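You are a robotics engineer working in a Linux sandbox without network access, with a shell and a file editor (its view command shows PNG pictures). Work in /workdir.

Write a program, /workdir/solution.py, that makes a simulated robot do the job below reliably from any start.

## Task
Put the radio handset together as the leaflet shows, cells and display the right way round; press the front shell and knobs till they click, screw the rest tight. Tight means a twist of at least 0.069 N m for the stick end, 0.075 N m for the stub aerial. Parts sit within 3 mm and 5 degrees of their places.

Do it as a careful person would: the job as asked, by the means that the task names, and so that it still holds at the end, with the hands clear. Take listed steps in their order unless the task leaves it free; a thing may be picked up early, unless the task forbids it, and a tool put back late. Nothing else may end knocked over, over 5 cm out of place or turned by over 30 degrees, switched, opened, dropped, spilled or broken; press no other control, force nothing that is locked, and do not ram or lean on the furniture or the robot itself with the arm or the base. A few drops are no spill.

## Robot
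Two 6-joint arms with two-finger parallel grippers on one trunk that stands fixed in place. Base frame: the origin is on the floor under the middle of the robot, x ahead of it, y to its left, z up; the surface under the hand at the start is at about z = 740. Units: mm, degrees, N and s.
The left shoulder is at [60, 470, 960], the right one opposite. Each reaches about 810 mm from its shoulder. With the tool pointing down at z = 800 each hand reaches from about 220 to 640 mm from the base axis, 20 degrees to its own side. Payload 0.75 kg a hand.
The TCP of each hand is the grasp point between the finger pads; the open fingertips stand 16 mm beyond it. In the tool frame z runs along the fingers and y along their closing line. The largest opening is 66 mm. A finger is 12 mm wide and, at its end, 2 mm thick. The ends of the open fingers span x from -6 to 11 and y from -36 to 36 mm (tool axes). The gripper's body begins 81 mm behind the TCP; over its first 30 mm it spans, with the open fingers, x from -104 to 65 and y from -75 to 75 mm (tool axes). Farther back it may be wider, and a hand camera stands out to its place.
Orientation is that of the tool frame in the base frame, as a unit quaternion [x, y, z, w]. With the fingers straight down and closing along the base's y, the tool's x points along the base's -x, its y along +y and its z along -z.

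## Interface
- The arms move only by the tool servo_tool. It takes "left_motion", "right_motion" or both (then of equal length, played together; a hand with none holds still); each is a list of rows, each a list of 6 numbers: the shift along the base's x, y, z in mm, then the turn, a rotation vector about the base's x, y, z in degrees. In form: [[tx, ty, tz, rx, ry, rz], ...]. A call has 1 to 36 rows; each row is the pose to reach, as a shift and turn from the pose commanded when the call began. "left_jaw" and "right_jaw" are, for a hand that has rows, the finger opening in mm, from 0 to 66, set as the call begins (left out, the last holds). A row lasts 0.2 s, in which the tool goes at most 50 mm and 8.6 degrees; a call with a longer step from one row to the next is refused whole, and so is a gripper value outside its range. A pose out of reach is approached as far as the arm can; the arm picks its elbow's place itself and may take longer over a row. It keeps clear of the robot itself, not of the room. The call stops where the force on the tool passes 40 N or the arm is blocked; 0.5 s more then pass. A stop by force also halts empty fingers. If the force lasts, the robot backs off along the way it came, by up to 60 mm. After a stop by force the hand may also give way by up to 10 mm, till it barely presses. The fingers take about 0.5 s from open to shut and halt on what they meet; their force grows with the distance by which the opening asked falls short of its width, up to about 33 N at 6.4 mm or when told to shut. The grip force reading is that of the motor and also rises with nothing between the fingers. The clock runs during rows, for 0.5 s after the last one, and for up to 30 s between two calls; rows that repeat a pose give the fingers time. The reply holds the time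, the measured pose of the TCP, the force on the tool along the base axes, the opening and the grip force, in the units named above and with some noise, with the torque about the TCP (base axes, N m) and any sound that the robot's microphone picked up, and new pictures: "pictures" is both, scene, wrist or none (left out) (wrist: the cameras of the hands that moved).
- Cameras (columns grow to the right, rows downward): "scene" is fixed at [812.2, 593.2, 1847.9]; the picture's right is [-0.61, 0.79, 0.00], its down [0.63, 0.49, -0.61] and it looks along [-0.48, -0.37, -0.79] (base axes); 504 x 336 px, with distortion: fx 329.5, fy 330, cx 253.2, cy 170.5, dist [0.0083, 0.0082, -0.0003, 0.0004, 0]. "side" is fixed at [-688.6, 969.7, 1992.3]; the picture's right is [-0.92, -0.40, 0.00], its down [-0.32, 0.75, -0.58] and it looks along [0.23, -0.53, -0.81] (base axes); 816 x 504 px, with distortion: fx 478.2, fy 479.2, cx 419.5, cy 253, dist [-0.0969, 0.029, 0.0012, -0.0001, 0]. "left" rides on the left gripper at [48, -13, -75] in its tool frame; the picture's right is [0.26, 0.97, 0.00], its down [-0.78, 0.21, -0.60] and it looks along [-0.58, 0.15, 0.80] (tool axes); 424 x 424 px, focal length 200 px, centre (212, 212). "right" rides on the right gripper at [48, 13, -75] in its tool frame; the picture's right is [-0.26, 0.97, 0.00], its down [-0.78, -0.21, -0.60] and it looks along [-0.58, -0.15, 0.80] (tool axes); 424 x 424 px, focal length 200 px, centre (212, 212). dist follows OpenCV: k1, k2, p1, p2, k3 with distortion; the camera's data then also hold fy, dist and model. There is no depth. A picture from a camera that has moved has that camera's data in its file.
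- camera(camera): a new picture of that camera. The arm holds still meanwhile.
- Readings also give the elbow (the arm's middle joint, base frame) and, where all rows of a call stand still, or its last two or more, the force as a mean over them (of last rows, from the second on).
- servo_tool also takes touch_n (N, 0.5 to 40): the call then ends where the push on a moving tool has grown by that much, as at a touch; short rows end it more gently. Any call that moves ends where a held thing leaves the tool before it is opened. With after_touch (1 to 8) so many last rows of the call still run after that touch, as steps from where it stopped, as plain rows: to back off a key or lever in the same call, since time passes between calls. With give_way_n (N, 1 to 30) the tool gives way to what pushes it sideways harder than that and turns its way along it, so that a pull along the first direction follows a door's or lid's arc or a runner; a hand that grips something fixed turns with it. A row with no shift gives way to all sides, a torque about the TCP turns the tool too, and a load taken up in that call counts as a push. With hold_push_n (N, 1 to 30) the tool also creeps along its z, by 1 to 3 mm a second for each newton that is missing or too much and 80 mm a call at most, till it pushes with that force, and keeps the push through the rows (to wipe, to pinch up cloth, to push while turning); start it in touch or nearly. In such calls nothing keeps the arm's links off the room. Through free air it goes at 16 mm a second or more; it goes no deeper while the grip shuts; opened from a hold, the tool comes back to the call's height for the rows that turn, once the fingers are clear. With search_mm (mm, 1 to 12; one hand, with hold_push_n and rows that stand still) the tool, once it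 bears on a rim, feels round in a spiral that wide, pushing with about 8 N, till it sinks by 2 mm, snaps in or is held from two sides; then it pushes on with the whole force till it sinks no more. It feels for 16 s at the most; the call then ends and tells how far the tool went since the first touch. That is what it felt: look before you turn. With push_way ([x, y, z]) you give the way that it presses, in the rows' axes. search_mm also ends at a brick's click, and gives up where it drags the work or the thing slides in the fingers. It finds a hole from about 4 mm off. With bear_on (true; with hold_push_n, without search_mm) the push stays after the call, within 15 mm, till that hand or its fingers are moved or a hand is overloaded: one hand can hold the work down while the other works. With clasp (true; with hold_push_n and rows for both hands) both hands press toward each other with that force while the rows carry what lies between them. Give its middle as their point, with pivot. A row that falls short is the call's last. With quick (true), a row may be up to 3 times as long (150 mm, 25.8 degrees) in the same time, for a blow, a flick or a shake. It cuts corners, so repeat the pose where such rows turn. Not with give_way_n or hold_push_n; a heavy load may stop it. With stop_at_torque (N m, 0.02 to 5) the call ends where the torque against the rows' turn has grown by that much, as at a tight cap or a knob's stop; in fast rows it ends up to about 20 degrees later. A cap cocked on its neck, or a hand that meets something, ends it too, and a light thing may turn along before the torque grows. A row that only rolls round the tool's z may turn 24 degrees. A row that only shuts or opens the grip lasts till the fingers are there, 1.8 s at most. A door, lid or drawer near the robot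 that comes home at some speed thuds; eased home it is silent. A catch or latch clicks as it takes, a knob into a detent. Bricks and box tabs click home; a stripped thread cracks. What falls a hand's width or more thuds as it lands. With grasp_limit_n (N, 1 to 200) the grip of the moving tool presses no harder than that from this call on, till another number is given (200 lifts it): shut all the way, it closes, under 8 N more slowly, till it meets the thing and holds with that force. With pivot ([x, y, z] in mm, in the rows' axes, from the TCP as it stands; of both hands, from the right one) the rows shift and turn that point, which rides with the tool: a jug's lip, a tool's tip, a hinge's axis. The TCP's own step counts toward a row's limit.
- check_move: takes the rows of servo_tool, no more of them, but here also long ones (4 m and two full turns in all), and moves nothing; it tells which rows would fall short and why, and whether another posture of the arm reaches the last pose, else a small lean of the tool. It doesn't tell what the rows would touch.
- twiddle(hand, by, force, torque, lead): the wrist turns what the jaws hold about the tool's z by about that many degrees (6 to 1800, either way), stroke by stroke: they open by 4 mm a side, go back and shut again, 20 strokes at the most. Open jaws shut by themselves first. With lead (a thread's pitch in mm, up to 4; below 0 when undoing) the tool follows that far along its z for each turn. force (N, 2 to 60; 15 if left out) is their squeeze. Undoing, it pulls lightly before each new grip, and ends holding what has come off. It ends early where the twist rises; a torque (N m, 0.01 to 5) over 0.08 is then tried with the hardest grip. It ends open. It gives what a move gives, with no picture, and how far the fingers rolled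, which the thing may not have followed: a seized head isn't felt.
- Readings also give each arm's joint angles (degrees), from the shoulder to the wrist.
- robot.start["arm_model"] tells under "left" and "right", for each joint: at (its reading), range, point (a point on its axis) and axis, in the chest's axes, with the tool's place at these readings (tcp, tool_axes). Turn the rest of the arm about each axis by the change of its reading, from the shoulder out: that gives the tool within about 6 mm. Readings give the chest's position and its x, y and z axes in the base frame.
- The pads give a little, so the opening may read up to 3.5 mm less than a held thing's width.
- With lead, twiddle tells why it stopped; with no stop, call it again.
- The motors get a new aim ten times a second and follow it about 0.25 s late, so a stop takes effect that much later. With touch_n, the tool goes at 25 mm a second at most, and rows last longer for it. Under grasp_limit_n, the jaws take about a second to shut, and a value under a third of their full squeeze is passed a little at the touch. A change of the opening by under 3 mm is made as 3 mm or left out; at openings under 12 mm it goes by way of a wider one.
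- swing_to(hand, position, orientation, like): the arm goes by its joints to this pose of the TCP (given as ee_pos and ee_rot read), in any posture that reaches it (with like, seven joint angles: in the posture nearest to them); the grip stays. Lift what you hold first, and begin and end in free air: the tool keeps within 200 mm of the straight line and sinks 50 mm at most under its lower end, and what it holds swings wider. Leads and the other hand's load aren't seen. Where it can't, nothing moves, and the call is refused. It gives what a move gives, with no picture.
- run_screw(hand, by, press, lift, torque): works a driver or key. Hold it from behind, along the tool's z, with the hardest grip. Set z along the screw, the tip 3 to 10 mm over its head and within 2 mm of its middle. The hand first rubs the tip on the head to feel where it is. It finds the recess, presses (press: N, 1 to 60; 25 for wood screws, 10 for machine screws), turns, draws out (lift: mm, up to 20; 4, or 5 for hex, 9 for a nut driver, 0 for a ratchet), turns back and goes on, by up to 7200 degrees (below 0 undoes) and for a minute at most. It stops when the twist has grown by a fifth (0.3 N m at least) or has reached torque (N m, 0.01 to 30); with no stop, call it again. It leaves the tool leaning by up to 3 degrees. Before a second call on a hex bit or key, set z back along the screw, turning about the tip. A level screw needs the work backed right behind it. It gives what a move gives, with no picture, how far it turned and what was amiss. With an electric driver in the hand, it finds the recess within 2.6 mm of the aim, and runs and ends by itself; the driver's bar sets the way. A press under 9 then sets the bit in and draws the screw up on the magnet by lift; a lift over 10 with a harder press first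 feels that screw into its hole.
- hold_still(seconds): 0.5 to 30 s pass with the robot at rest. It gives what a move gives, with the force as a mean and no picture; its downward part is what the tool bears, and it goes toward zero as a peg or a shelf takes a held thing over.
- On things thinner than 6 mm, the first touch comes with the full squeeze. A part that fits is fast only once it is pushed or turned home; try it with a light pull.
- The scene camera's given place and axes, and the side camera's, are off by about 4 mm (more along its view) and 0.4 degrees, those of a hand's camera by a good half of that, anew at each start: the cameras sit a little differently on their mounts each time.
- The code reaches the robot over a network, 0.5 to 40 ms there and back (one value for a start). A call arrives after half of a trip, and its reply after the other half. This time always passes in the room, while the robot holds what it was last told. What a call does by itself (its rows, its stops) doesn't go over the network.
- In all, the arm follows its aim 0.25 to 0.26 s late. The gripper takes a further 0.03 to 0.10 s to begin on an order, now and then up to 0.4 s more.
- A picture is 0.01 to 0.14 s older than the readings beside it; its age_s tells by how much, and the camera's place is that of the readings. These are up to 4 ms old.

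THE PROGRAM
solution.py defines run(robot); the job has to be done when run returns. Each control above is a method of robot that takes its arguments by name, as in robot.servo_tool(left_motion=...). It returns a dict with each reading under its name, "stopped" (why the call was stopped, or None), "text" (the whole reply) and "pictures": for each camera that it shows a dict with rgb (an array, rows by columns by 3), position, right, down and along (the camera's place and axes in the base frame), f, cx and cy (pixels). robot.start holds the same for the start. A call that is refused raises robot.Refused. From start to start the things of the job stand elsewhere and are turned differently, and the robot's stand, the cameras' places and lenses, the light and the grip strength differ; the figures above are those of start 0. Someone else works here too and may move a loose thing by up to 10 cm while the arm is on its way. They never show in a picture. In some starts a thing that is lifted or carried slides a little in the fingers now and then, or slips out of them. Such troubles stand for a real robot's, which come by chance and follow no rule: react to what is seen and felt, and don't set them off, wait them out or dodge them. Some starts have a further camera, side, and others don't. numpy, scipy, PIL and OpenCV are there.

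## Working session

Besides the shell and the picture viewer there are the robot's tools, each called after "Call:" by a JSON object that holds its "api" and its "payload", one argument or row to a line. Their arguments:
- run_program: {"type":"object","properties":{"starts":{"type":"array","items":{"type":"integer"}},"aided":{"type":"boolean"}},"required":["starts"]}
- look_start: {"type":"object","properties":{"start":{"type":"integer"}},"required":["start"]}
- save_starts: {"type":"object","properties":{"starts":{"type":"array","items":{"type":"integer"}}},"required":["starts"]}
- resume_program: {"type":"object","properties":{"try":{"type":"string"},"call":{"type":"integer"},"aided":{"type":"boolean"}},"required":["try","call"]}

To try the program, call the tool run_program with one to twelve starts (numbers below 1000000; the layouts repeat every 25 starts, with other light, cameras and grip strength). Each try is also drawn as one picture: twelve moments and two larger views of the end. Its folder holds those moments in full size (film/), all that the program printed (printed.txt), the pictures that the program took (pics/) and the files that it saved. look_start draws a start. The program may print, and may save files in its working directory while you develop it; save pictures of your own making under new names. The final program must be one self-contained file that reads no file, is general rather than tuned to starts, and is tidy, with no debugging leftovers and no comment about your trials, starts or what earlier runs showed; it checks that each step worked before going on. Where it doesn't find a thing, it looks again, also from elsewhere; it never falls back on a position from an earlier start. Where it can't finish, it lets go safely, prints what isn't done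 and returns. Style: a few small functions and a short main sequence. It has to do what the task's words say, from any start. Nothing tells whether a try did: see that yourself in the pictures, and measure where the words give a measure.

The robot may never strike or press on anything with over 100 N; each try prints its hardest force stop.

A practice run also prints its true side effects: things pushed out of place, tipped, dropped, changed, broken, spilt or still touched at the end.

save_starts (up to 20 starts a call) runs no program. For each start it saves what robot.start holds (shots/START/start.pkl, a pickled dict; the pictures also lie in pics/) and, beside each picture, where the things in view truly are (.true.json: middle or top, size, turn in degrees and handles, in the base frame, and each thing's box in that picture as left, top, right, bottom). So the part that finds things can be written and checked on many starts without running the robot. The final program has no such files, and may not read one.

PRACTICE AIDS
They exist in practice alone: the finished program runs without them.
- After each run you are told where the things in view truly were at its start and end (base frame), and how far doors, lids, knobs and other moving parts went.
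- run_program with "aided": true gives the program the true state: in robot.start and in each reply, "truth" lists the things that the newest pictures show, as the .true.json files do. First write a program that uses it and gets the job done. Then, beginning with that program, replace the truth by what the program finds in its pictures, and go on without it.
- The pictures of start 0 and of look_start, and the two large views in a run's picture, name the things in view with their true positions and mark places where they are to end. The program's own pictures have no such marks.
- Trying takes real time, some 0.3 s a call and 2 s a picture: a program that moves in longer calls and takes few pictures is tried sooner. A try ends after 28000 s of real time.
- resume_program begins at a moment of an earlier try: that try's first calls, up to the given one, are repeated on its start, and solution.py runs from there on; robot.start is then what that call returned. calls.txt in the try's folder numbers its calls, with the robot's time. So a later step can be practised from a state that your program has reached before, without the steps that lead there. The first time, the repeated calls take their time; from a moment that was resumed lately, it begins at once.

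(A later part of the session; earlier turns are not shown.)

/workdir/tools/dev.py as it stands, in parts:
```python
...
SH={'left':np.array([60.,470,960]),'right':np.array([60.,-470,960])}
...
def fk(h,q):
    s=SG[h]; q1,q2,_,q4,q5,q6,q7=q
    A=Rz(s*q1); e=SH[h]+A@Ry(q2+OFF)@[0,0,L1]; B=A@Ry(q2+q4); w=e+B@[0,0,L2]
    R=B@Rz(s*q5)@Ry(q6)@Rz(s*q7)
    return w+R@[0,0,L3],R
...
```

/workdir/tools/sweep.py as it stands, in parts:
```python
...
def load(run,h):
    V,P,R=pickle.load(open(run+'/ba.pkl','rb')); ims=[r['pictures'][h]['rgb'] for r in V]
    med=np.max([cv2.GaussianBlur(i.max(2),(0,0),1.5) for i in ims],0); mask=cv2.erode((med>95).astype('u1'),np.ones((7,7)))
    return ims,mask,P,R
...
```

Call:
{"api": "run_program", "payload": {
  "starts": [100,101,102,103,104,105,106,107,108,109,110,111],
  "aided": true
}}

```text
start 100: the program ran to its end; ended at 63 s after 43 calls; force stops 0; side effects: none; picture: runs/011_start100/film.png
truly, at the start (base frame, mm): handset cell middle [412.0, 392.0, 763.0], turned -80.0 degrees; handset cell middle [348.0, 268.0, 759.0], turned -20.0 degrees; radio module middle [419.0, -297.0, 749.0], turned 97.0 degrees; display unit middle [376.0, -15.0, 767.0], turned -57.0 degrees; toggle switch middle [335.0, 56.0, 764.0], turned 92.0 degrees; toggle switch middle [337.0, 131.0, 747.0], turned -147.0 degrees; toggle switch middle [347.0, -144.0, 764.0], turned 133.0 degrees; toggle switch middle [522.0, -153.0, 778.0], turned 70.0 degrees; potentiometer middle [386.0, 170.0, 774.0], turned 128.0 degrees; stick gimbal middle [654.0, -93.0, 779.0], turned 172.0 degrees; potentiometer middle [543.0, -83.0, 774.0], turned -121.0 degrees; stick gimbal middle [676.0, 103.0, 775.0], turned 45.0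 degrees; trim knob middle [425.0, -95.0, 761.0], turned -7.0 degrees; stick end middle [369.0, -176.0, 761.0], turned -165.0 degrees; trim knob middle [411.0, -255.0, 747.0], turned -178.0 degrees; stick end middle [340.0, 179.0, 747.0], turned 165.0 degrees
truly, at the end (base frame, mm): handset cell middle [412.0, 392.0, 763.0], turned -80.0 degrees; handset cell middle [348.0, 268.0, 759.0], turned -20.0 degrees; radio module middle [419.0, -297.0, 749.0], turned 97.0 degrees; display unit middle [376.0, -15.0, 767.0], turned -57.0 degrees; toggle switch middle [335.0, 56.0, 764.0], turned 92.0 degrees; toggle switch middle [337.0, 131.0, 747.0], turned -147.0 degrees; toggle switch middle [347.0, -144.0, 764.0], turned 133.0 degrees; toggle switch middle [522.0, -153.0, 778.0], turned 70.0 degrees; potentiometer middle [386.0, 170.0, 774.0], turned 128.0 degrees; stick gimbal middle [654.0, -93.0, 779.0], turned 172.0 degrees; potentiometer middle [543.0, -83.0, 774.0], turned -121.0 degrees; stick gimbal middle [676.0, 103.0, 775.0], turned 45.0 degrees; trim knob middle [425.0, -95.0, 761.0], turned -7.0 degrees; stick end middle [369.0, -176.0, 761.0], turned -165.0 degrees; trim knob middle [411.0, -255.0, 747.0], turned -178.0 degrees; stick end middle [340.0, 179.0, 747.0], turned 165.0 degrees

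start 101: the program ran to its end; ended at 65 s after 43 calls; force stops 0; side effects: none; picture: runs/011_start101/film.png
truly, at the start (base frame, mm): handset cell middle [422.0, 314.0, 763.0], turned -144.0 degrees; handset cell middle [439.0, 157.0, 763.0], turned 157.0 degrees; radio module middle [402.0, 31.0, 759.0], turned 54.0 degrees; display unit middle [575.0, -181.0, 767.0], turned 68.0 degrees; toggle switch middle [636.0, -240.0, 778.0], turned -71.0 degrees; toggle switch middle [533.0, -249.0, 778.0], turned -111.0 degrees; toggle switch middle [370.0, -262.0, 747.0], turned -72.0 degrees; toggle switch middle [678.0, -289.0, 778.0], turned 95.0 degrees; potentiometer middle [621.0, -341.0, 747.0], turned 34.0 degrees; stick gimbal middle [740.0, -263.0, 772.0], turned -141.0 degrees; potentiometer middle [396.0, -109.0, 760.0], turned -171.0 degrees; stick gimbal middle [729.0, -158.0, 774.0], turned 20.0 degrees; stick end middle [443.0, 74.0, 761.0], turned -54.0 degrees; handset front shell middle [586.0, 324.0, 773.0], turned -85.0 degrees; stub aerial middle [595.0, -260.0, 794.0], turned -90.0 degrees; orange crew t-shirt middle [548.0, -550.0, 770.0], its own corners (two of the hem, then the upper outer ends) [[471.0, -529.0, 742.0], [537.0, -579.0, 745.0], [536.0, -636.0, 741.0], [493.0, -461.0, 741.0]], the middle of its top edge [647.0, -575.0, 749.0], 18% lying open
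truly, at the end (base frame, mm): handset cell middle [422.0, 314.0, 763.0], turned -144.0 degrees; handset cell middle [439.0, 157.0, 763.0], turned 157.0 degrees; radio module middle [402.0, 31.0, 759.0], turned 54.0 degrees; display unit middle [575.0, -181.0, 767.0], turned 68.0 degrees; toggle switch middle [636.0, -240.0, 778.0], turned -71.0 degrees; toggle switch middle [533.0, -249.0, 778.0], turned -111.0 degrees; toggle switch middle [370.0, -262.0, 747.0], turned -72.0 degrees; toggle switch middle [678.0, -289.0, 778.0], turned 95.0 degrees; potentiometer middle [621.0, -341.0, 747.0], turned 34.0 degrees; stick gimbal middle [740.0, -263.0, 772.0], turned -141.0 degrees; potentiometer middle [396.0, -109.0, 760.0], turned -171.0 degrees; stick gimbal middle [729.0, -158.0, 774.0], turned 20.0 degrees; trim knob middle [460.0, -209.0, 761.0], turned -90.0 degrees; stick end middle [541.0, -130.0, 761.0], turned -44.0 degrees; stick end middle [443.0, 74.0, 761.0], turned -54.0 degrees; handset front shell middle [586.0, 324.0, 773.0], turned -85.0 degrees

start 102: the program ran to its end; ended at 65 s after 43 calls; force stops 0; side effects: none; picture: runs/011_start102/film.png
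truly, at the start (base frame, mm): handset cell middle [383.0, 492.0, 749.0], turned -31.0 degrees; handset cell middle [316.0, 293.0, 763.0], turned -126.0 degrees; radio module middle [316.0, -56.0, 763.0], turned -101.0 degrees; display unit middle [534.0, -277.0, 754.0], turned 161.0 degrees; toggle switch middle [334.0, 142.0, 778.0], turned 81.0 degrees; toggle switch middle [282.0, 6.0, 764.0], turned 135.0 degrees; toggle switch middle [419.0, -75.0, 778.0], turned -21.0 degrees; toggle switch middle [496.0, -149.0, 778.0], turned 177.0 degrees; potentiometer middle [427.0, 208.0, 774.0], turned 94.0 degrees; stick gimbal middle [551.0, -130.0, 779.0], turned 52.0 degrees; potentiometer middle [391.0, -294.0, 760.0], turned 147.0 degrees; stick gimbal middle [603.0, 54.0, 779.0], turned 85.0 degrees; trim knob middle [382.0, -207.0, 761.0], turned -115.0 degrees; stick end middle [293.0, 51.0, 749.0], turned 166.0 degrees; trim knob middle [382.0, -267.0, 748.0], turned -13.0 degrees; stick end middle [369.0, 346.0, 761.0], turned 20.0 degrees
truly, at the end (base frame, mm): handset cell middle [383.0, 492.0, 749.0], turned -31.0 degrees; handset cell middle [316.0, 293.0, 763.0], turned -126.0 degrees; radio module middle [316.0, -56.0, 763.0], turned -101.0 degrees; display unit middle [534.0, -277.0, 754.0], turned 161.0 degrees; toggle switch middle [334.0, 142.0, 778.0], turned 81.0 degrees; toggle switch middle [282.0, 6.0, 764.0], turned 135.0 degrees; toggle switch middle [419.0, -75.0, 778.0], turned -21.0 degrees; toggle switch middle [496.0, -149.0, 778.0], turned 177.0 degrees; potentiometer middle [427.0, 208.0, 774.0], turned 94.0 degrees; stick gimbal middle [551.0, -130.0, 779.0], turned 52.0 degrees; potentiometer middle [391.0, -294.0, 760.0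], turned 147.0 degrees; stick gimbal middle [603.0, 54.0, 779.0], turned 85.0 degrees; trim knob middle [382.0, -207.0, 761.0], turned -115.0 degrees; stick end middle [293.0, 51.0, 749.0], turned 166.0 degrees; trim knob middle [382.0, -267.0, 748.0], turned -13.0 degrees; stick end middle [369.0, 346.0, 761.0], turned 20.0 degrees

start 103: the program ran to its end; ended at 63 s after 43 calls; force stops 0; side effects: none; picture: runs/011_start103/film.png
truly, at the start (base frame, mm): handset cell middle [348.0, 295.0, 763.0], turned 143.0 degrees; handset cell middle [332.0, 119.0, 763.0], turned 112.0 degrees; radio module middle [292.0, -321.0, 756.0], turned -13.0 degrees; display unit middle [567.0, -338.0, 767.0], turned -9.0 degrees; toggle switch middle [425.0, -170.0, 778.0], turned -76.0 degrees; toggle switch middle [394.0, 150.0, 778.0], turned -82.0 degrees; toggle switch middle [471.0, -207.0, 778.0], turned 92.0 degrees; toggle switch middle [292.0, -170.0, 764.0], turned -137.0 degrees; potentiometer middle [350.0, -132.0, 774.0], turned -54.0 degrees; stick gimbal middle [598.0, -122.0, 779.0], turned 5.0 degrees; potentiometer middle [348.0, -395.0, 760.0], turned -135.0 degrees; stick gimbal middle [629.0, -196.0, 774.0], turned -158.0 degrees; trim knob middle [360.0, -259.0, 761.0], turned -90.0 degrees; stick end middle [488.0, -128.0, 761.0], turned 89.0 degrees; trim knob middle [360.0, -306.0, 761.0], turned -90.0 degrees; stick end middle [290.0, -7.0, 747.0], turned -120.0 degrees
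truly, at the end (base frame, mm): handset cell middle [348.0, 295.0, 763.0], turned 143.0 degrees; handset cell middle [332.0, 119.0, 763.0], turned 112.0 degrees; radio module middle [292.0, -321.0, 756.0], turned -13.0 degrees; display unit middle [567.0, -338.0, 767.0], turned -9.0 degrees; toggle switch middle [425.0, -170.0, 778.0], turned -76.0 degrees; toggle switch middle [394.0, 150.0, 778.0], turned -82.0 degrees; toggle switch middle [471.0, -207.0, 778.0], turned 92.0 degrees; toggle switch middle [292.0, -170.0, 764.0], turned -137.0 degrees; potentiometer middle [350.0, -132.0, 774.0], turned -54.0 degrees; stick gimbal middle [598.0, -122.0, 779.0], turned 5.0 degrees; potentiometer middle [348.0, -395.0, 760.0], turned -135.0 degrees; stick gimbal middle [629.0, -196.0, 774.0], turned -158.0 degrees; trim knob middle [360.0, -259.0, 761.0], turned -90.0 degrees; stick end middle [488.0, -128.0, 761.0], turned 89.0 degrees; trim knob middle [360.0, -306.0, 761.0], turned -90.0 degrees; stick end middle [290.0, -7.0, 747.0], turned -120.0 degrees

start 104: the program ran to its end; ended at 63 s after 43 calls; force stops 0; side effects: none; picture: runs/011_start104/film.png
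truly, at the start (base frame, mm): handset cell middle [322.0, 287.0, 749.0], turned 118.0 degrees; handset cell middle [370.0, 226.0, 763.0], turned 147.0 degrees; radio module middle [529.0, -316.0, 749.0], turned -3.0 degrees; display unit middle [575.0, -318.0, 753.0], turned 85.0 degrees; toggle switch middle [656.0, -327.0, 747.0], turned -171.0 degrees; toggle switch middle [386.0, -24.0, 778.0], turned 60.0 degrees; toggle switch middle [346.0, -58.0, 764.0], turned 25.0 degrees; toggle switch middle [418.0, 117.0, 778.0], turned -36.0 degrees; potentiometer middle [339.0, -252.0, 747.0], turned 152.0 degrees; stick gimbal middle [681.0, 50.0, 772.0], turned 1.0 degrees; potentiometer middle [373.0, -117.0, 774.0], turned 65.0 degrees; stick gimbal middle [673.0, -84.0, 775.0], turned -145.0 degrees; trim knob middle [410.0, -209.0, 761.0], turned -90.0 degrees; stick end middle [519.0, -103.0, 761.0], turned 76.0 degrees; trim knob middle [414.0, -276.0, 761.0], turned -102.0 degrees; stick end middle [330.0, -314.0, 747.0], turned -144.0 degrees
truly, at the end (base frame, mm): handset cell middle [322.0, 287.0, 749.0], turned 118.0 degrees; handset cell middle [370.0, 226.0, 763.0], turned 147.0 degrees; radio module middle [529.0, -316.0, 749.0], turned -3.0 degrees; display unit middle [575.0, -318.0, 753.0], turned 85.0 degrees; toggle switch middle [656.0, -327.0, 747.0], turned -171.0 degrees; toggle switch middle [386.0, -24.0, 778.0], turned 60.0 degrees; toggle switch middle [346.0, -58.0, 764.0], turned 25.0 degrees; toggle switch middle [418.0, 117.0, 778.0], turned -36.0 degrees; potentiometer middle [339.0, -252.0, 747.0], turned 152.0 degrees; stick gimbal middle [681.0, 50.0, 772.0], turned 1.0 degrees; potentiometer middle [373.0, -117.0,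 774.0], turned 65.0 degrees; stick gimbal middle [673.0, -84.0, 775.0], turned -145.0 degrees; trim knob middle [410.0, -209.0, 761.0], turned -90.0 degrees; stick end middle [519.0, -103.0, 761.0], turned 76.0 degrees; trim knob middle [414.0, -276.0, 761.0], turned -102.0 degrees; stick end middle [330.0, -314.0, 747.0], turned -144.0 degrees

start 105: the program ran to its end; ended at 63 s after 43 calls; force stops 0; side effects: none; picture: runs/011_start105/film.png
truly, at the start (base frame, mm): handset cell middle [416.0, 383.0, 749.0], turned -156.0 degrees; handset cell middle [419.0, 262.0, 763.0], turned -77.0 degrees; radio module middle [432.0, -156.0, 763.0], turned 59.0 degrees; display unit middle [380.0, -48.0, 767.0], turned 153.0 degrees; toggle switch middle [554.0, -326.0, 764.0], turned -169.0 degrees; toggle switch middle [351.0, 34.0, 764.0], turned 179.0 degrees; toggle switch middle [504.0, -108.0, 778.0], turned 107.0 degrees; toggle switch middle [445.0, -201.0, 778.0], turned 121.0 degrees; potentiometer middle [332.0, 104.0, 747.0], turned -149.0 degrees; stick gimbal middle [631.0, -148.0, 779.0], turned -139.0 degrees; potentiometer middle [338.0, -137.0, 747.0], turned -121.0 degrees; stick gimbal middle [707.0, -261.0, 765.0], turned 154.0 degrees; trim knob middle [394.0, -217.0, 761.0], turned -89.0 degrees; stick end middle [335.0, -168.0, 747.0], turned -77.0 degrees; trim knob middle [400.0, -286.0, 761.0], turned 15.0 degrees; stick end middle [346.0, 309.0, 749.0], turned -143.0 degrees
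truly, at the end (base frame, mm): handset cell middle [416.0, 383.0, 749.0], turned -156.0 degrees; handset cell middle [419.0, 262.0, 763.0], turned -77.0 degrees; radio module middle [432.0, -156.0, 763.0], turned 59.0 degrees; display unit middle [380.0, -48.0, 767.0], turned 153.0 degrees; toggle switch middle [554.0, -326.0, 764.0], turned -169.0 degrees; toggle switch middle [351.0, 34.0, 764.0], turned 179.0 degrees; toggle switch middle [504.0, -108.0, 778.0], turned 107.0 degrees; toggle switch middle [445.0, -201.0, 778.0], turned 121.0 degrees; potentiometer middle [332.0, 104.0, 747.0], turned -149.0 degrees; stick gimbal middle [631.0, -148.0, 779.0], turned -139.0 degrees; potentiometer middle [338.0, -137.0, 747.0], turned -121.0 degrees; stick gimbal middle [707.0, -261.0, 765.0], turned 154.0 degrees; trim knob middle [394.0, -217.0, 761.0], turned -89.0 degrees; trim knob middle [400.0, -286.0, 761.0], turned 15.0 degrees; stick end middle [346.0, 309.0, 749.0], turned -143.0 degrees; handset front shell middle [555.0, 252.0, 773.0], turned -90.0 degrees

start 106: the program ran to its end; ended at 63 s after 43 calls; force stops 0; side effects: none; picture: runs/011_start106/film.png
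truly, at the start (base frame, mm): handset cell middle [338.0, 276.0, 749.0], turned -146.0 degrees; handset cell middle [402.0, -14.0, 763.0], turned 175.0 degrees; radio module middle [673.0, -435.0, 758.0], turned -63.0 degrees; display unit middle [337.0, -278.0, 760.0], turned -136.0 degrees; toggle switch middle [507.0, -285.0, 778.0], turned -113.0 degrees; toggle switch middle [492.0, -367.0, 778.0], turned 112.0 degrees; toggle switch middle [413.0, -486.0, 764.0], turned -100.0 degrees; toggle switch middle [453.0, -230.0, 778.0], turned 88.0 degrees; potentiometer middle [388.0, -232.0, 774.0], turned 127.0 degrees; stick gimbal middle [606.0, -427.0, 779.0], turned -106.0 degrees; potentiometer middle [485.0, -234.0, 774.0], turned 92.0 degrees; stick gimbal middle [674.0, -117.0, 775.0], turned 70.0 degrees; trim knob middle [415.0, -389.0, 761.0], turned -14.0 degrees; stick end middle [346.0, -393.0, 747.0], turned 159.0 degrees; trim knob middle [397.0, -436.0, 761.0], turned 79.0 degrees; stick end middle [332.0, 109.0, 747.0], turned 180.0 degrees
truly, at the end (base frame, mm): handset cell middle [338.0, 276.0, 749.0], turned -146.0 degrees; handset cell middle [402.0, -14.0, 763.0], turned 175.0 degrees; radio module middle [673.0, -435.0, 758.0], turned -63.0 degrees; display unit middle [337.0, -278.0, 760.0], turned -136.0 degrees; toggle switch middle [507.0, -285.0, 778.0], turned -113.0 degrees; toggle switch middle [492.0, -367.0, 778.0], turned 112.0 degrees; toggle switch middle [413.0, -486.0, 764.0], turned -100.0 degrees; toggle switch middle [453.0, -230.0, 778.0], turned 88.0 degrees; potentiometer middle [388.0, -232.0, 774.0], turned 127.0 degrees; stick gimbal middle [606.0, -427.0, 779.0], turned -106.0 degrees; potentiometer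 middle [485.0, -234.0, 774.0], turned 92.0 degrees; stick gimbal middle [674.0, -117.0, 775.0], turned 70.0 degrees; trim knob middle [415.0, -389.0, 761.0], turned -14.0 degrees; stick end middle [346.0, -393.0, 747.0], turned 159.0 degrees; trim knob middle [397.0, -436.0, 761.0], turned 79.0 degrees; stick end middle [332.0, 109.0, 747.0], turned 180.0 degrees

start 107: the program ran to its end; ended at 65 s after 43 calls; force stops 0; side effects: none; picture: runs/011_start107/film.png
truly, at the start (base frame, mm): handset cell middle [363.0, 200.0, 763.0], turned -179.0 degrees; handset cell middle [336.0, 116.0, 763.0], turned 114.0 degrees; radio module middle [524.0, -253.0, 763.0], turned 16.0 degrees; display unit middle [325.0, -109.0, 767.0], turned -63.0 degrees; toggle switch middle [294.0, -234.0, 764.0], turned -133.0 degrees; toggle switch middle [391.0, 100.0, 778.0], turned 65.0 degrees; toggle switch middle [437.0, -378.0, 764.0], turned 133.0 degrees; toggle switch middle [504.0, -343.0, 778.0], turned -104.0 degrees; potentiometer middle [412.0, 133.0, 774.0], turned 86.0 degrees; stick gimbal middle [593.0, -277.0, 779.0], turned 28.0 degrees; potentiometer middle [542.0, -342.0, 774.0], turned -122.0 degrees; stick gimbal middle [608.0, -49.0, 779.0], turned 33.0 degrees; trim knob middle [360.0, -200.0, 761.0], turned 180.0 degrees; stick end middle [293.0, -171.0, 749.0], turned -150.0 degrees; trim knob middle [345.0, -311.0, 761.0], turned -31.0 degrees; stick end middle [326.0, -277.0, 761.0], turned 144.0 degrees
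truly, at the end (base frame, mm): handset cell middle [363.0, 200.0, 763.0], turned -179.0 degrees; handset cell middle [336.0, 116.0, 763.0], turned 114.0 degrees; radio module middle [524.0, -253.0, 763.0], turned 16.0 degrees; display unit middle [325.0, -109.0, 767.0], turned -63.0 degrees; toggle switch middle [294.0, -234.0, 764.0], turned -133.0 degrees; toggle switch middle [391.0, 100.0, 778.0], turned 65.0 degrees; toggle switch middle [437.0, -378.0, 764.0], turned 133.0 degrees; toggle switch middle [504.0, -343.0, 778.0], turned -104.0 degrees; potentiometer middle [412.0, 133.0, 774.0], turned 86.0 degrees; stick gimbal middle [593.0, -277.0, 779.0], turned 28.0 degrees; potentiometer middle [542.0, -342.0, 774.0], turned -122.0 degrees; stick gimbal middle [608.0, -49.0, 779.0], turned 33.0 degrees; trim knob middle [360.0, -200.0, 761.0], turned 180.0 degrees; stick end middle [293.0, -171.0, 749.0], turned -150.0 degrees; trim knob middle [345.0, -311.0, 761.0], turned -31.0 degrees; stick end middle [326.0, -277.0, 761.0], turned 144.0 degrees

start 108: the program ran to its end; ended at 64 s after 43 calls; force stops 0; side effects: none; picture: runs/011_start108/film.png
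truly, at the start (base frame, mm): handset cell middle [339.0, 192.0, 763.0], turned -12.0 degrees; handset cell middle [315.0, 28.0, 763.0], turned -166.0 degrees; radio module middle [529.0, -349.0, 763.0], turned 90.0 degrees; display unit middle [285.0, -54.0, 760.0], turned -21.0 degrees; toggle switch middle [591.0, -435.0, 778.0], turned -174.0 degrees; toggle switch middle [356.0, -193.0, 778.0], turned -107.0 degrees; toggle switch middle [287.0, -258.0, 764.0], turned -76.0 degrees; toggle switch middle [396.0, -397.0, 778.0], turned -27.0 degrees; potentiometer middle [422.0, -494.0, 760.0], turned 94.0 degrees; potentiometer middle [530.0, -481.0, 760.0], turned -72.0 degrees; stick gimbal middle [631.0, 35.0, 773.0], turned 13.0 degrees; trim knob middle [369.0, -354.0, 761.0], turned 55.0 degrees; stick end middle [362.0, -56.0, 761.0], turned -171.0 degrees; trim knob middle [361.0, -444.0, 761.0], turned 75.0 degrees; stick end middle [400.0, 23.0, 761.0], turned -137.0 degrees; handset front shell middle [505.0, 102.0, 773.0], turned -90.0 degrees
truly, at the end (base frame, mm): handset cell middle [339.0, 192.0, 763.0], turned -12.0 degrees; handset cell middle [315.0, 28.0, 763.0], turned -166.0 degrees; radio module middle [529.0, -349.0, 763.0], turned 90.0 degrees; display unit middle [285.0, -54.0, 760.0], turned -21.0 degrees; toggle switch middle [591.0, -435.0, 778.0], turned -174.0 degrees; toggle switch middle [356.0, -193.0, 778.0], turned -107.0 degrees; toggle switch middle [287.0, -258.0, 764.0], turned -76.0 degrees; toggle switch middle [396.0, -397.0, 778.0], turned -27.0 degrees; potentiometer middle [422.0, -494.0, 760.0], turned 94.0 degrees; stick gimbal middle [626.0, -204.0, 775.0], turned 130.0 degrees; potentiometer middle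 [530.0, -481.0, 760.0], turned -72.0 degrees; stick gimbal middle [631.0, 35.0, 773.0], turned 13.0 degrees; trim knob middle [369.0, -354.0, 761.0], turned 55.0 degrees; stick end middle [362.0, -56.0, 761.0], turned -171.0 degrees; trim knob middle [361.0, -444.0, 761.0], turned 75.0 degrees; stick end middle [400.0, 23.0, 761.0], turned -137.0 degrees

start 109: the program ran to its end; ended at 63 s after 43 calls; force stops 0; side effects: none; picture: runs/011_start109/film.png
truly, at the start (base frame, mm): handset cell middle [379.0, 172.0, 749.0], turned -91.0 degrees; handset cell middle [465.0, 103.0, 763.0], turned 90.0 degrees; radio module middle [412.0, -221.0, 763.0], turned 12.0 degrees; display unit middle [394.0, -135.0, 762.0], turned -47.0 degrees; toggle switch middle [509.0, -392.0, 778.0], turned -37.0 degrees; toggle switch middle [597.0, 51.0, 778.0], turned -51.0 degrees; toggle switch middle [715.0, -408.0, 764.0], turned 76.0 degrees; toggle switch middle [616.0, -420.0, 764.0], turned -121.0 degrees; potentiometer middle [451.0, 23.0, 774.0], turned 37.0 degrees; stick gimbal middle [699.0, -238.0, 779.0], turned 41.0 degrees; potentiometer middle [474.0, -425.0, 760.0], turned 119.0 degrees; stick gimbal middle [748.0, -351.0, 765.0], turned -59.0 degrees; trim knob middle [459.0, -343.0, 761.0], turned -28.0 degrees; stick end middle [570.0, 94.0, 761.0], turned -128.0 degrees; trim knob middle [447.0, -387.0, 761.0], turned -48.0 degrees; stick end middle [415.0, 68.0, 761.0], turned 140.0 degrees
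truly, at the end (base frame, mm): handset cell middle [379.0, 172.0, 749.0], turned -91.0 degrees; handset cell middle [465.0, 103.0, 763.0], turned 90.0 degrees; radio module middle [412.0, -221.0, 763.0], turned 12.0 degrees; display unit middle [394.0, -135.0, 762.0], turned -47.0 degrees; toggle switch middle [509.0, -392.0, 778.0], turned -37.0 degrees; toggle switch middle [597.0, 51.0, 778.0], turned -51.0 degrees; toggle switch middle [715.0, -408.0, 764.0], turned 76.0 degrees; toggle switch middle [616.0, -420.0, 764.0], turned -121.0 degrees; potentiometer middle [451.0, 23.0, 774.0], turned 37.0 degrees; stick gimbal middle [699.0, -238.0, 779.0], turned 41.0 degrees; potentiometer middle [474.0, -425.0, 760.0], turned 119.0 degrees; stick gimbal middle [748.0, -351.0, 765.0], turned -59.0 degrees; stick end middle [570.0, 94.0, 761.0], turned -128.0 degrees; trim knob middle [447.0, -387.0, 761.0], turned -48.0 degrees; stick end middle [415.0, 68.0, 761.0], turned 140.0 degrees; handset front shell middle [574.0, 232.0, 773.0], turned 90.0 degrees

start 110: the program ran to its end; ended at 64 s after 43 calls; force stops 0; side effects: none; picture: runs/011_start110/film.png
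truly, at the start (base frame, mm): handset cell middle [317.0, 181.0, 749.0], turned -111.0 degrees; handset cell middle [443.0, 72.0, 763.0], turned -165.0 degrees; radio module middle [539.0, -229.0, 763.0], turned -172.0 degrees; display unit middle [608.0, -413.0, 761.0], turned 138.0 degrees; toggle switch middle [347.0, -140.0, 764.0], turned -61.0 degrees; toggle switch middle [407.0, -407.0, 764.0], turned -127.0 degrees; toggle switch middle [375.0, -244.0, 778.0], turned 89.0 degrees; toggle switch middle [325.0, -283.0, 764.0], turned -49.0 degrees; potentiometer middle [330.0, -49.0, 760.0], turned 34.0 degrees; stick gimbal middle [688.0, -375.0, 772.0], turned -11.0 degrees; potentiometer middle [552.0, -425.0, 747.0], turned -101.0 degrees; stick gimbal middle [675.0, -59.0, 774.0], turned 179.0 degrees; trim knob middle [439.0, -242.0, 761.0], turned 7.0 degrees; stick end middle [333.0, 58.0, 747.0], turned -147.0 degrees; trim knob middle [422.0, -341.0, 761.0], turned -69.0 degrees; stick end middle [475.0, -419.0, 747.0], turned -164.0 degrees
truly, at the end (base frame, mm): handset cell middle [317.0, 181.0, 749.0], turned -111.0 degrees; handset cell middle [443.0, 72.0, 763.0], turned -165.0 degrees; radio module middle [539.0, -229.0, 763.0], turned -172.0 degrees; display unit middle [608.0, -413.0, 761.0], turned 138.0 degrees; toggle switch middle [347.0, -140.0, 764.0], turned -61.0 degrees; toggle switch middle [407.0, -407.0, 764.0], turned -127.0 degrees; toggle switch middle [375.0, -244.0, 778.0], turned 89.0 degrees; toggle switch middle [325.0, -283.0, 764.0], turned -49.0 degrees; potentiometer middle [330.0, -49.0, 760.0], turned 34.0 degrees; stick gimbal middle [688.0, -375.0, 772.0], turned -11.0 degrees; potentiometer middle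 [552.0, -425.0, 747.0], turned -101.0 degrees; stick gimbal middle [675.0, -59.0, 774.0], turned 179.0 degrees; trim knob middle [439.0, -242.0, 761.0], turned 7.0 degrees; stick end middle [333.0, 58.0, 747.0], turned -147.0 degrees; trim knob middle [422.0, -341.0, 761.0], turned -69.0 degrees; stick end middle [475.0, -419.0, 747.0], turned -164.0 degrees

start 111: the program ran to its end; ended at 63 s after 43 calls; force stops 0; side effects: none; picture: runs/011_start111/film.png
truly, at the start (base frame, mm): handset cell middle [459.0, 284.0, 756.0], turned 117.0 degrees; handset cell middle [390.0, 131.0, 763.0], turned 113.0 degrees; radio module middle [458.0, -358.0, 763.0], turned -28.0 degrees; display unit middle [547.0, -445.0, 753.0], turned 75.0 degrees; toggle switch middle [346.0, -383.0, 764.0], turned -138.0 degrees; toggle switch middle [364.0, -148.0, 778.0], turned -167.0 degrees; toggle switch middle [425.0, -421.0, 764.0], turned -42.0 degrees; toggle switch middle [409.0, -184.0, 778.0], turned 149.0 degrees; potentiometer middle [465.0, -293.0, 774.0], turned -139.0 degrees; stick gimbal middle [679.0, -176.0, 774.0], turned 130.0 degrees; potentiometer middle [688.0, -393.0, 760.0], turned -61.0 degrees; stick gimbal middle [694.0, -340.0, 765.0], turned -12.0 degrees; trim knob middle [420.0, -276.0, 761.0], turned -10.0 degrees; stick end middle [370.0, 239.0, 761.0], turned -38.0 degrees; trim knob middle [410.0, -356.0, 761.0], turned -90.0 degrees; stick end middle [332.0, -38.0, 747.0], turned 171.0 degrees
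truly, at the end (base frame, mm): handset cell middle [459.0, 284.0, 756.0], turned 117.0 degrees; handset cell middle [390.0, 131.0, 763.0], turned 113.0 degrees; radio module middle [458.0, -358.0, 763.0], turned -28.0 degrees; display unit middle [547.0, -445.0, 753.0], turned 75.0 degrees; toggle switch middle [346.0, -383.0, 764.0], turned -138.0 degrees; toggle switch middle [364.0, -148.0, 778.0], turned -167.0 degrees; toggle switch middle [425.0, -421.0, 764.0], turned -42.0 degrees; toggle switch middle [409.0, -184.0, 778.0], turned 149.0 degrees; potentiometer middle [465.0, -293.0, 774.0], turned -139.0 degrees; stick gimbal middle [679.0, -176.0, 774.0], turned 130.0 degrees; potentiometer middle [688.0, -393.0, 760.0], turned -61.0 degrees; stick gimbal middle [694.0, -340.0, 765.0], turned -12.0 degrees; trim knob middle [420.0, -276.0, 761.0], turned -10.0 degrees; stick end middle [370.0, 239.0, 761.0], turned -38.0 degrees; stick end middle [332.0, -38.0, 747.0], turned 171.0 degrees; handset front shell middle [555.0, 152.0, 773.0], turned -90.0 degrees
```

```bash
df -h /workdir | tail -1; du -sh /workdir/runs
```

```text
/dev/vda        252G  2.0G   80G   3% /
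526M	/workdir/runs
```

```bash
cd /workdir && python - <<'E'
import pickle,cv2,numpy as np
ims=[]
for s in range(100,112):
    L=pickle.load(open(f'runs/011_start{s}/log.pkl','rb'))
    S=[r for r in L if r['tag']=='survey']
    for k in (3,16):
        r=S[k]; im=r['pictures'][r['hand']]['rgb'][...,::-1].copy(); im=cv2.resize(im,(282,282),interpolation=cv2.INTER_AREA); cv2.putText(im,f'{s}',(2,12),0,.45,(0,255,255),1); ims.append(im)
cv2.imwrite('v/a.png',np.vstack([np.hstack(ims[i:i+6]) for i in range(0,24,6)]))
E
```

```text
(no output)
```

View /workdir/v/a.png

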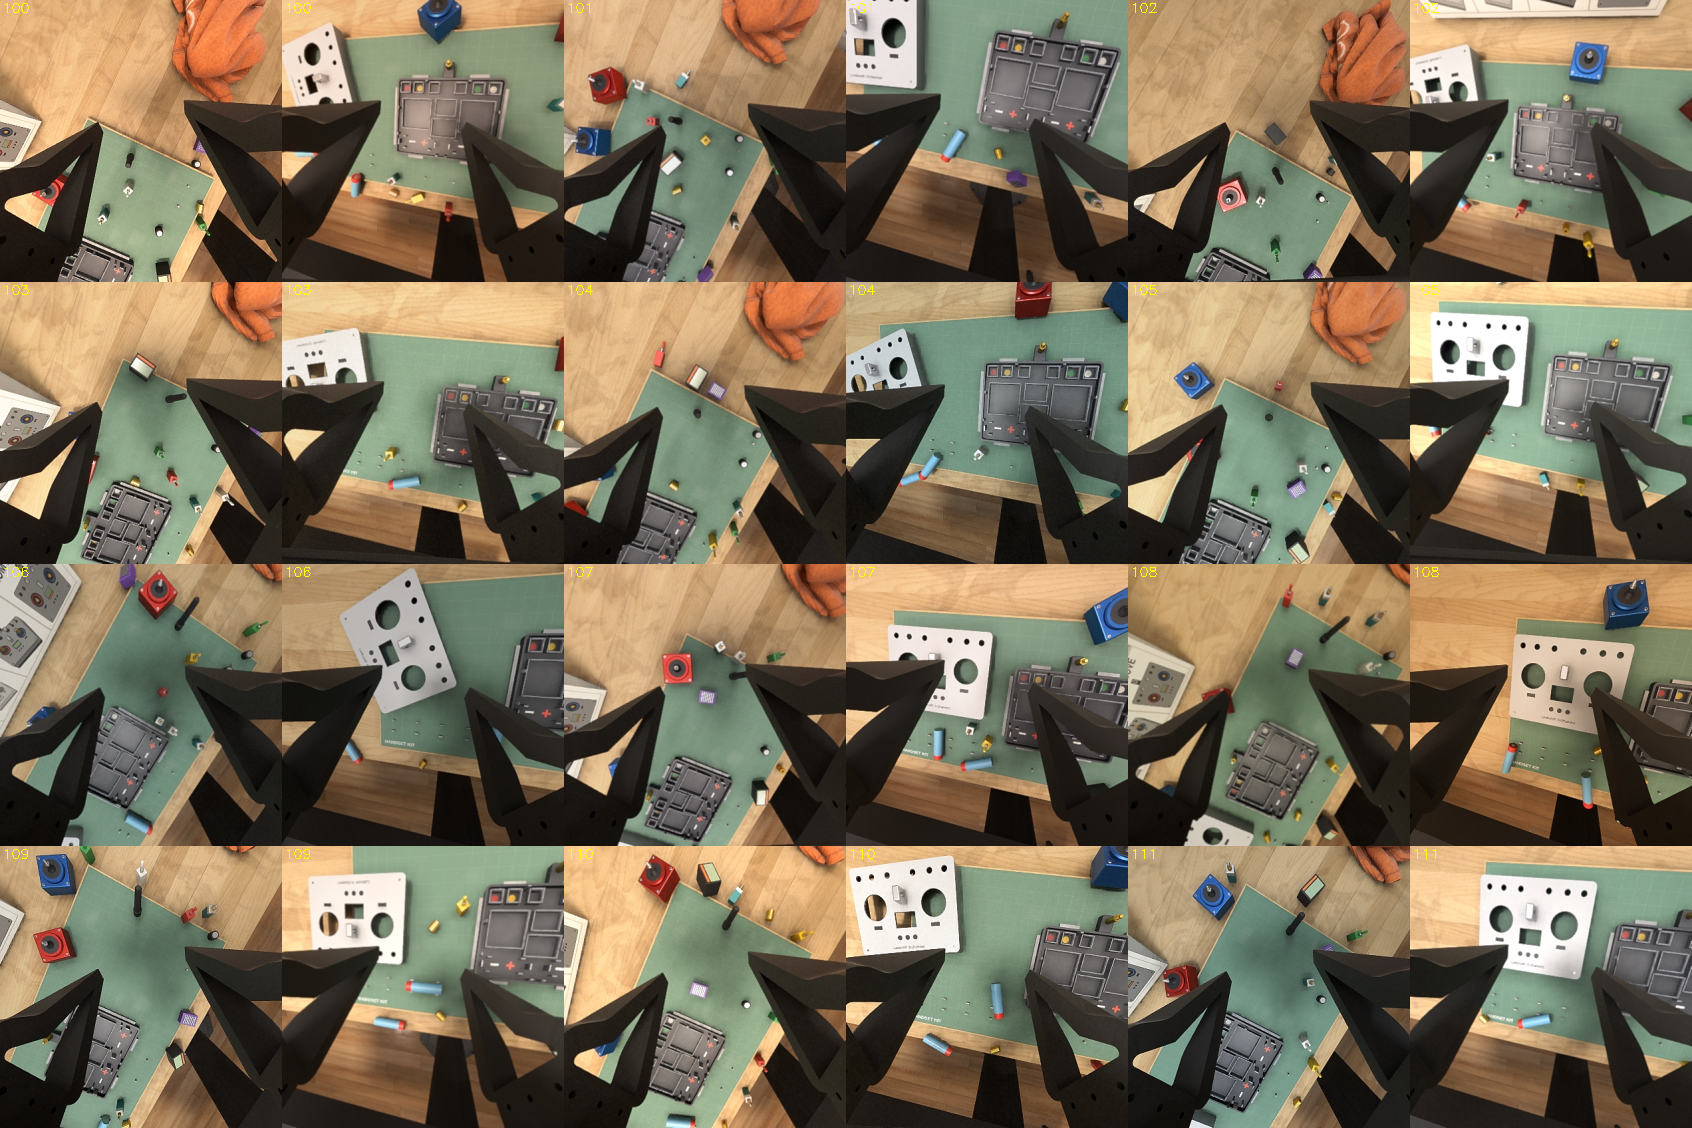

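```bash
cd /workdir && python - <<'E'
import pickle,cv2,numpy as np,sys
sys.path.insert(0,'tools')
from dev import *
np.set_printoptions(linewidth=200,suppress=True,precision=3)
for s in (100,101,105):
  L=pickle.load(open(f'runs/011_start{s}/log.pkl','rb'))
  if s==100: print({k:v for k,v in L[3]['pictures']['right'].items() if k!='rgb'}); print(L[0].keys()); print(L[0]['arm_model']['right'])
  for h in SH:
    D=[]
    for r in L:
        if r['tag']=='survey' and r['hand']==h:
            p,R=fk(h,r[h+'_joint angles']); P=r['pictures'][h]; Rc=np.array([P['right'],P['down'],P['along']]).T
            Rq=Rot.from_quat(r[h+'_ee_rot']).as_matrix()
            D.append([*(r[h+'_ee_pos']-p),*Rot.from_matrix(R.T@Rq).as_rotvec(degrees=True),*(R.T@(P['position']-p)),*Rot.from_matrix(R.T@Rc).as_euler('ZXZ',degrees=True),*r['chest position']])
    D=np.array(D); print(s,h,D.mean(0),'\n        ',D.std(0))
E
```

```text
{'position': array([ 351.5, -395. ,  995.3]), 'right': array([ 0.056,  0.998, -0.009]), 'down': array([ 0.822, -0.041,  0.568]), 'along': array([ 0.566, -0.039, -0.823]), 'f': 200.4, 'cx': 212.0, 'cy': 212.0, 'age_s': 0.029}
dict_keys(['stopped', 'text', 'time_s', 'left_ee_pos', 'left_ee_rot', 'left_contact_force', 'left_wrist_torque', 'left_gripper_width', 'left_gripper_force', 'left_joint angles', 'left_elbow', 'right_ee_pos', 'right_ee_rot', 'right_contact_force', 'right_wrist_torque', 'right_gripper_width', 'right_gripper_force', 'right_joint angles', 'right_elbow', 'chest position', 'chest axes', 'truth', 'pictures', 'arm_model', 'tag'])
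{'at': [56.15, 36.68, 0.0, 54.08, 0.0, 90.14, 56.05], 'range': [[-175.0, 175.0], [-104.0, 70.0], [0.0, 0.0], [2.0, 178.0], [-175.0, 175.0], [-105.0, 126.0], [-175.0, 175.0]], 'point': [[60.0, -470.0, -48.0], [60.0, -470.0, 0.0], [60.0, -470.0, 0.0], [186.4, -281.5, 205.0], [297.8, -115.4, 202.3], [353.5, -32.4, 201.0], [352.6, -33.8, 96.3]], 'axis': [[0.0, 0.0, 1.0], [-0.8305, 0.557, 0.0], [0.0, 0.0, 0.0], [-0.8305, 0.557, 0.0], [0.557, 0.8304, -0.0134], [-0.8305, 0.557, 0.0001], [-0.0088, -0.013, -0.9999]], 'slides': [False, False, False, False, False, False, False], 'tcp': [351.8, -35.0, 1.3], 'tool_axes': [[-1.0, -0.0008, 0.008], [-0.0009, 0.9999, -0.013], [-0.008, -0.013, -0.9999]]}
100 left [  -0.051   -0.065    0.06    -0.058   -0.003   -0.05    47.741  -12.661  -75.039 -104.884   36.665    0.018    0.       0.     960.   ] 
         [  0.241   0.292   0.267   0.059   0.056   0.057   0.188   0.423   0.319   0.077   0.061 179.939   0.      0.      0.   ]
100 right [  0.024   0.022   0.291   0.036  -0.025   0.052  47.37   12.632 -74.974 -75.117  36.669 -71.974   0.      0.    960.   ] 
         [  0.184   0.322   0.282   0.056   0.032   0.06    0.505   0.54    0.44    0.071   0.04  164.917   0.      0.      0.   ]
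101 left [  -0.166   -0.002   -0.026    0.005   -0.051   -0.026   47.812  -12.655  -74.957 -104.861   36.662  -35.976    0.       0.1    960.   ] 
         [  0.202   0.201   0.219   0.061   0.049   0.061   0.201   0.227   0.178   0.086   0.056 176.311   0.      0.      0.   ]
101 right [ -0.048  -0.001   0.082   0.014  -0.074   0.069  47.541  12.525 -74.607 -75.069  36.687 -36.002   0.      0.1   960.   ] 
         [  0.265   0.306   0.268   0.034   0.051   0.05    0.475   0.562   0.31    0.068   0.059 176.286   0.      0.      0.   ]
105 left [  -0.034   -0.049    0.185   -0.005   -0.022   -0.058   47.652  -12.522  -75.137 -104.898   36.682   71.962   -0.1     -0.2    960.   ] 
         [  0.196   0.249   0.253   0.032   0.056   0.042   0.29    0.34    0.245   0.044   0.039 164.931   0.      0.      0.   ]
105 right [  0.083  -0.039   0.131  -0.021  -0.035   0.046  47.491  12.465 -74.462 -75.185  36.67  -35.97   -0.1    -0.2   960.   ] 
         [  0.174   0.272   0.394   0.1     0.072   0.05    0.666   0.686   0.488   0.107   0.048 176.297   0.      0.      0.   ]
```

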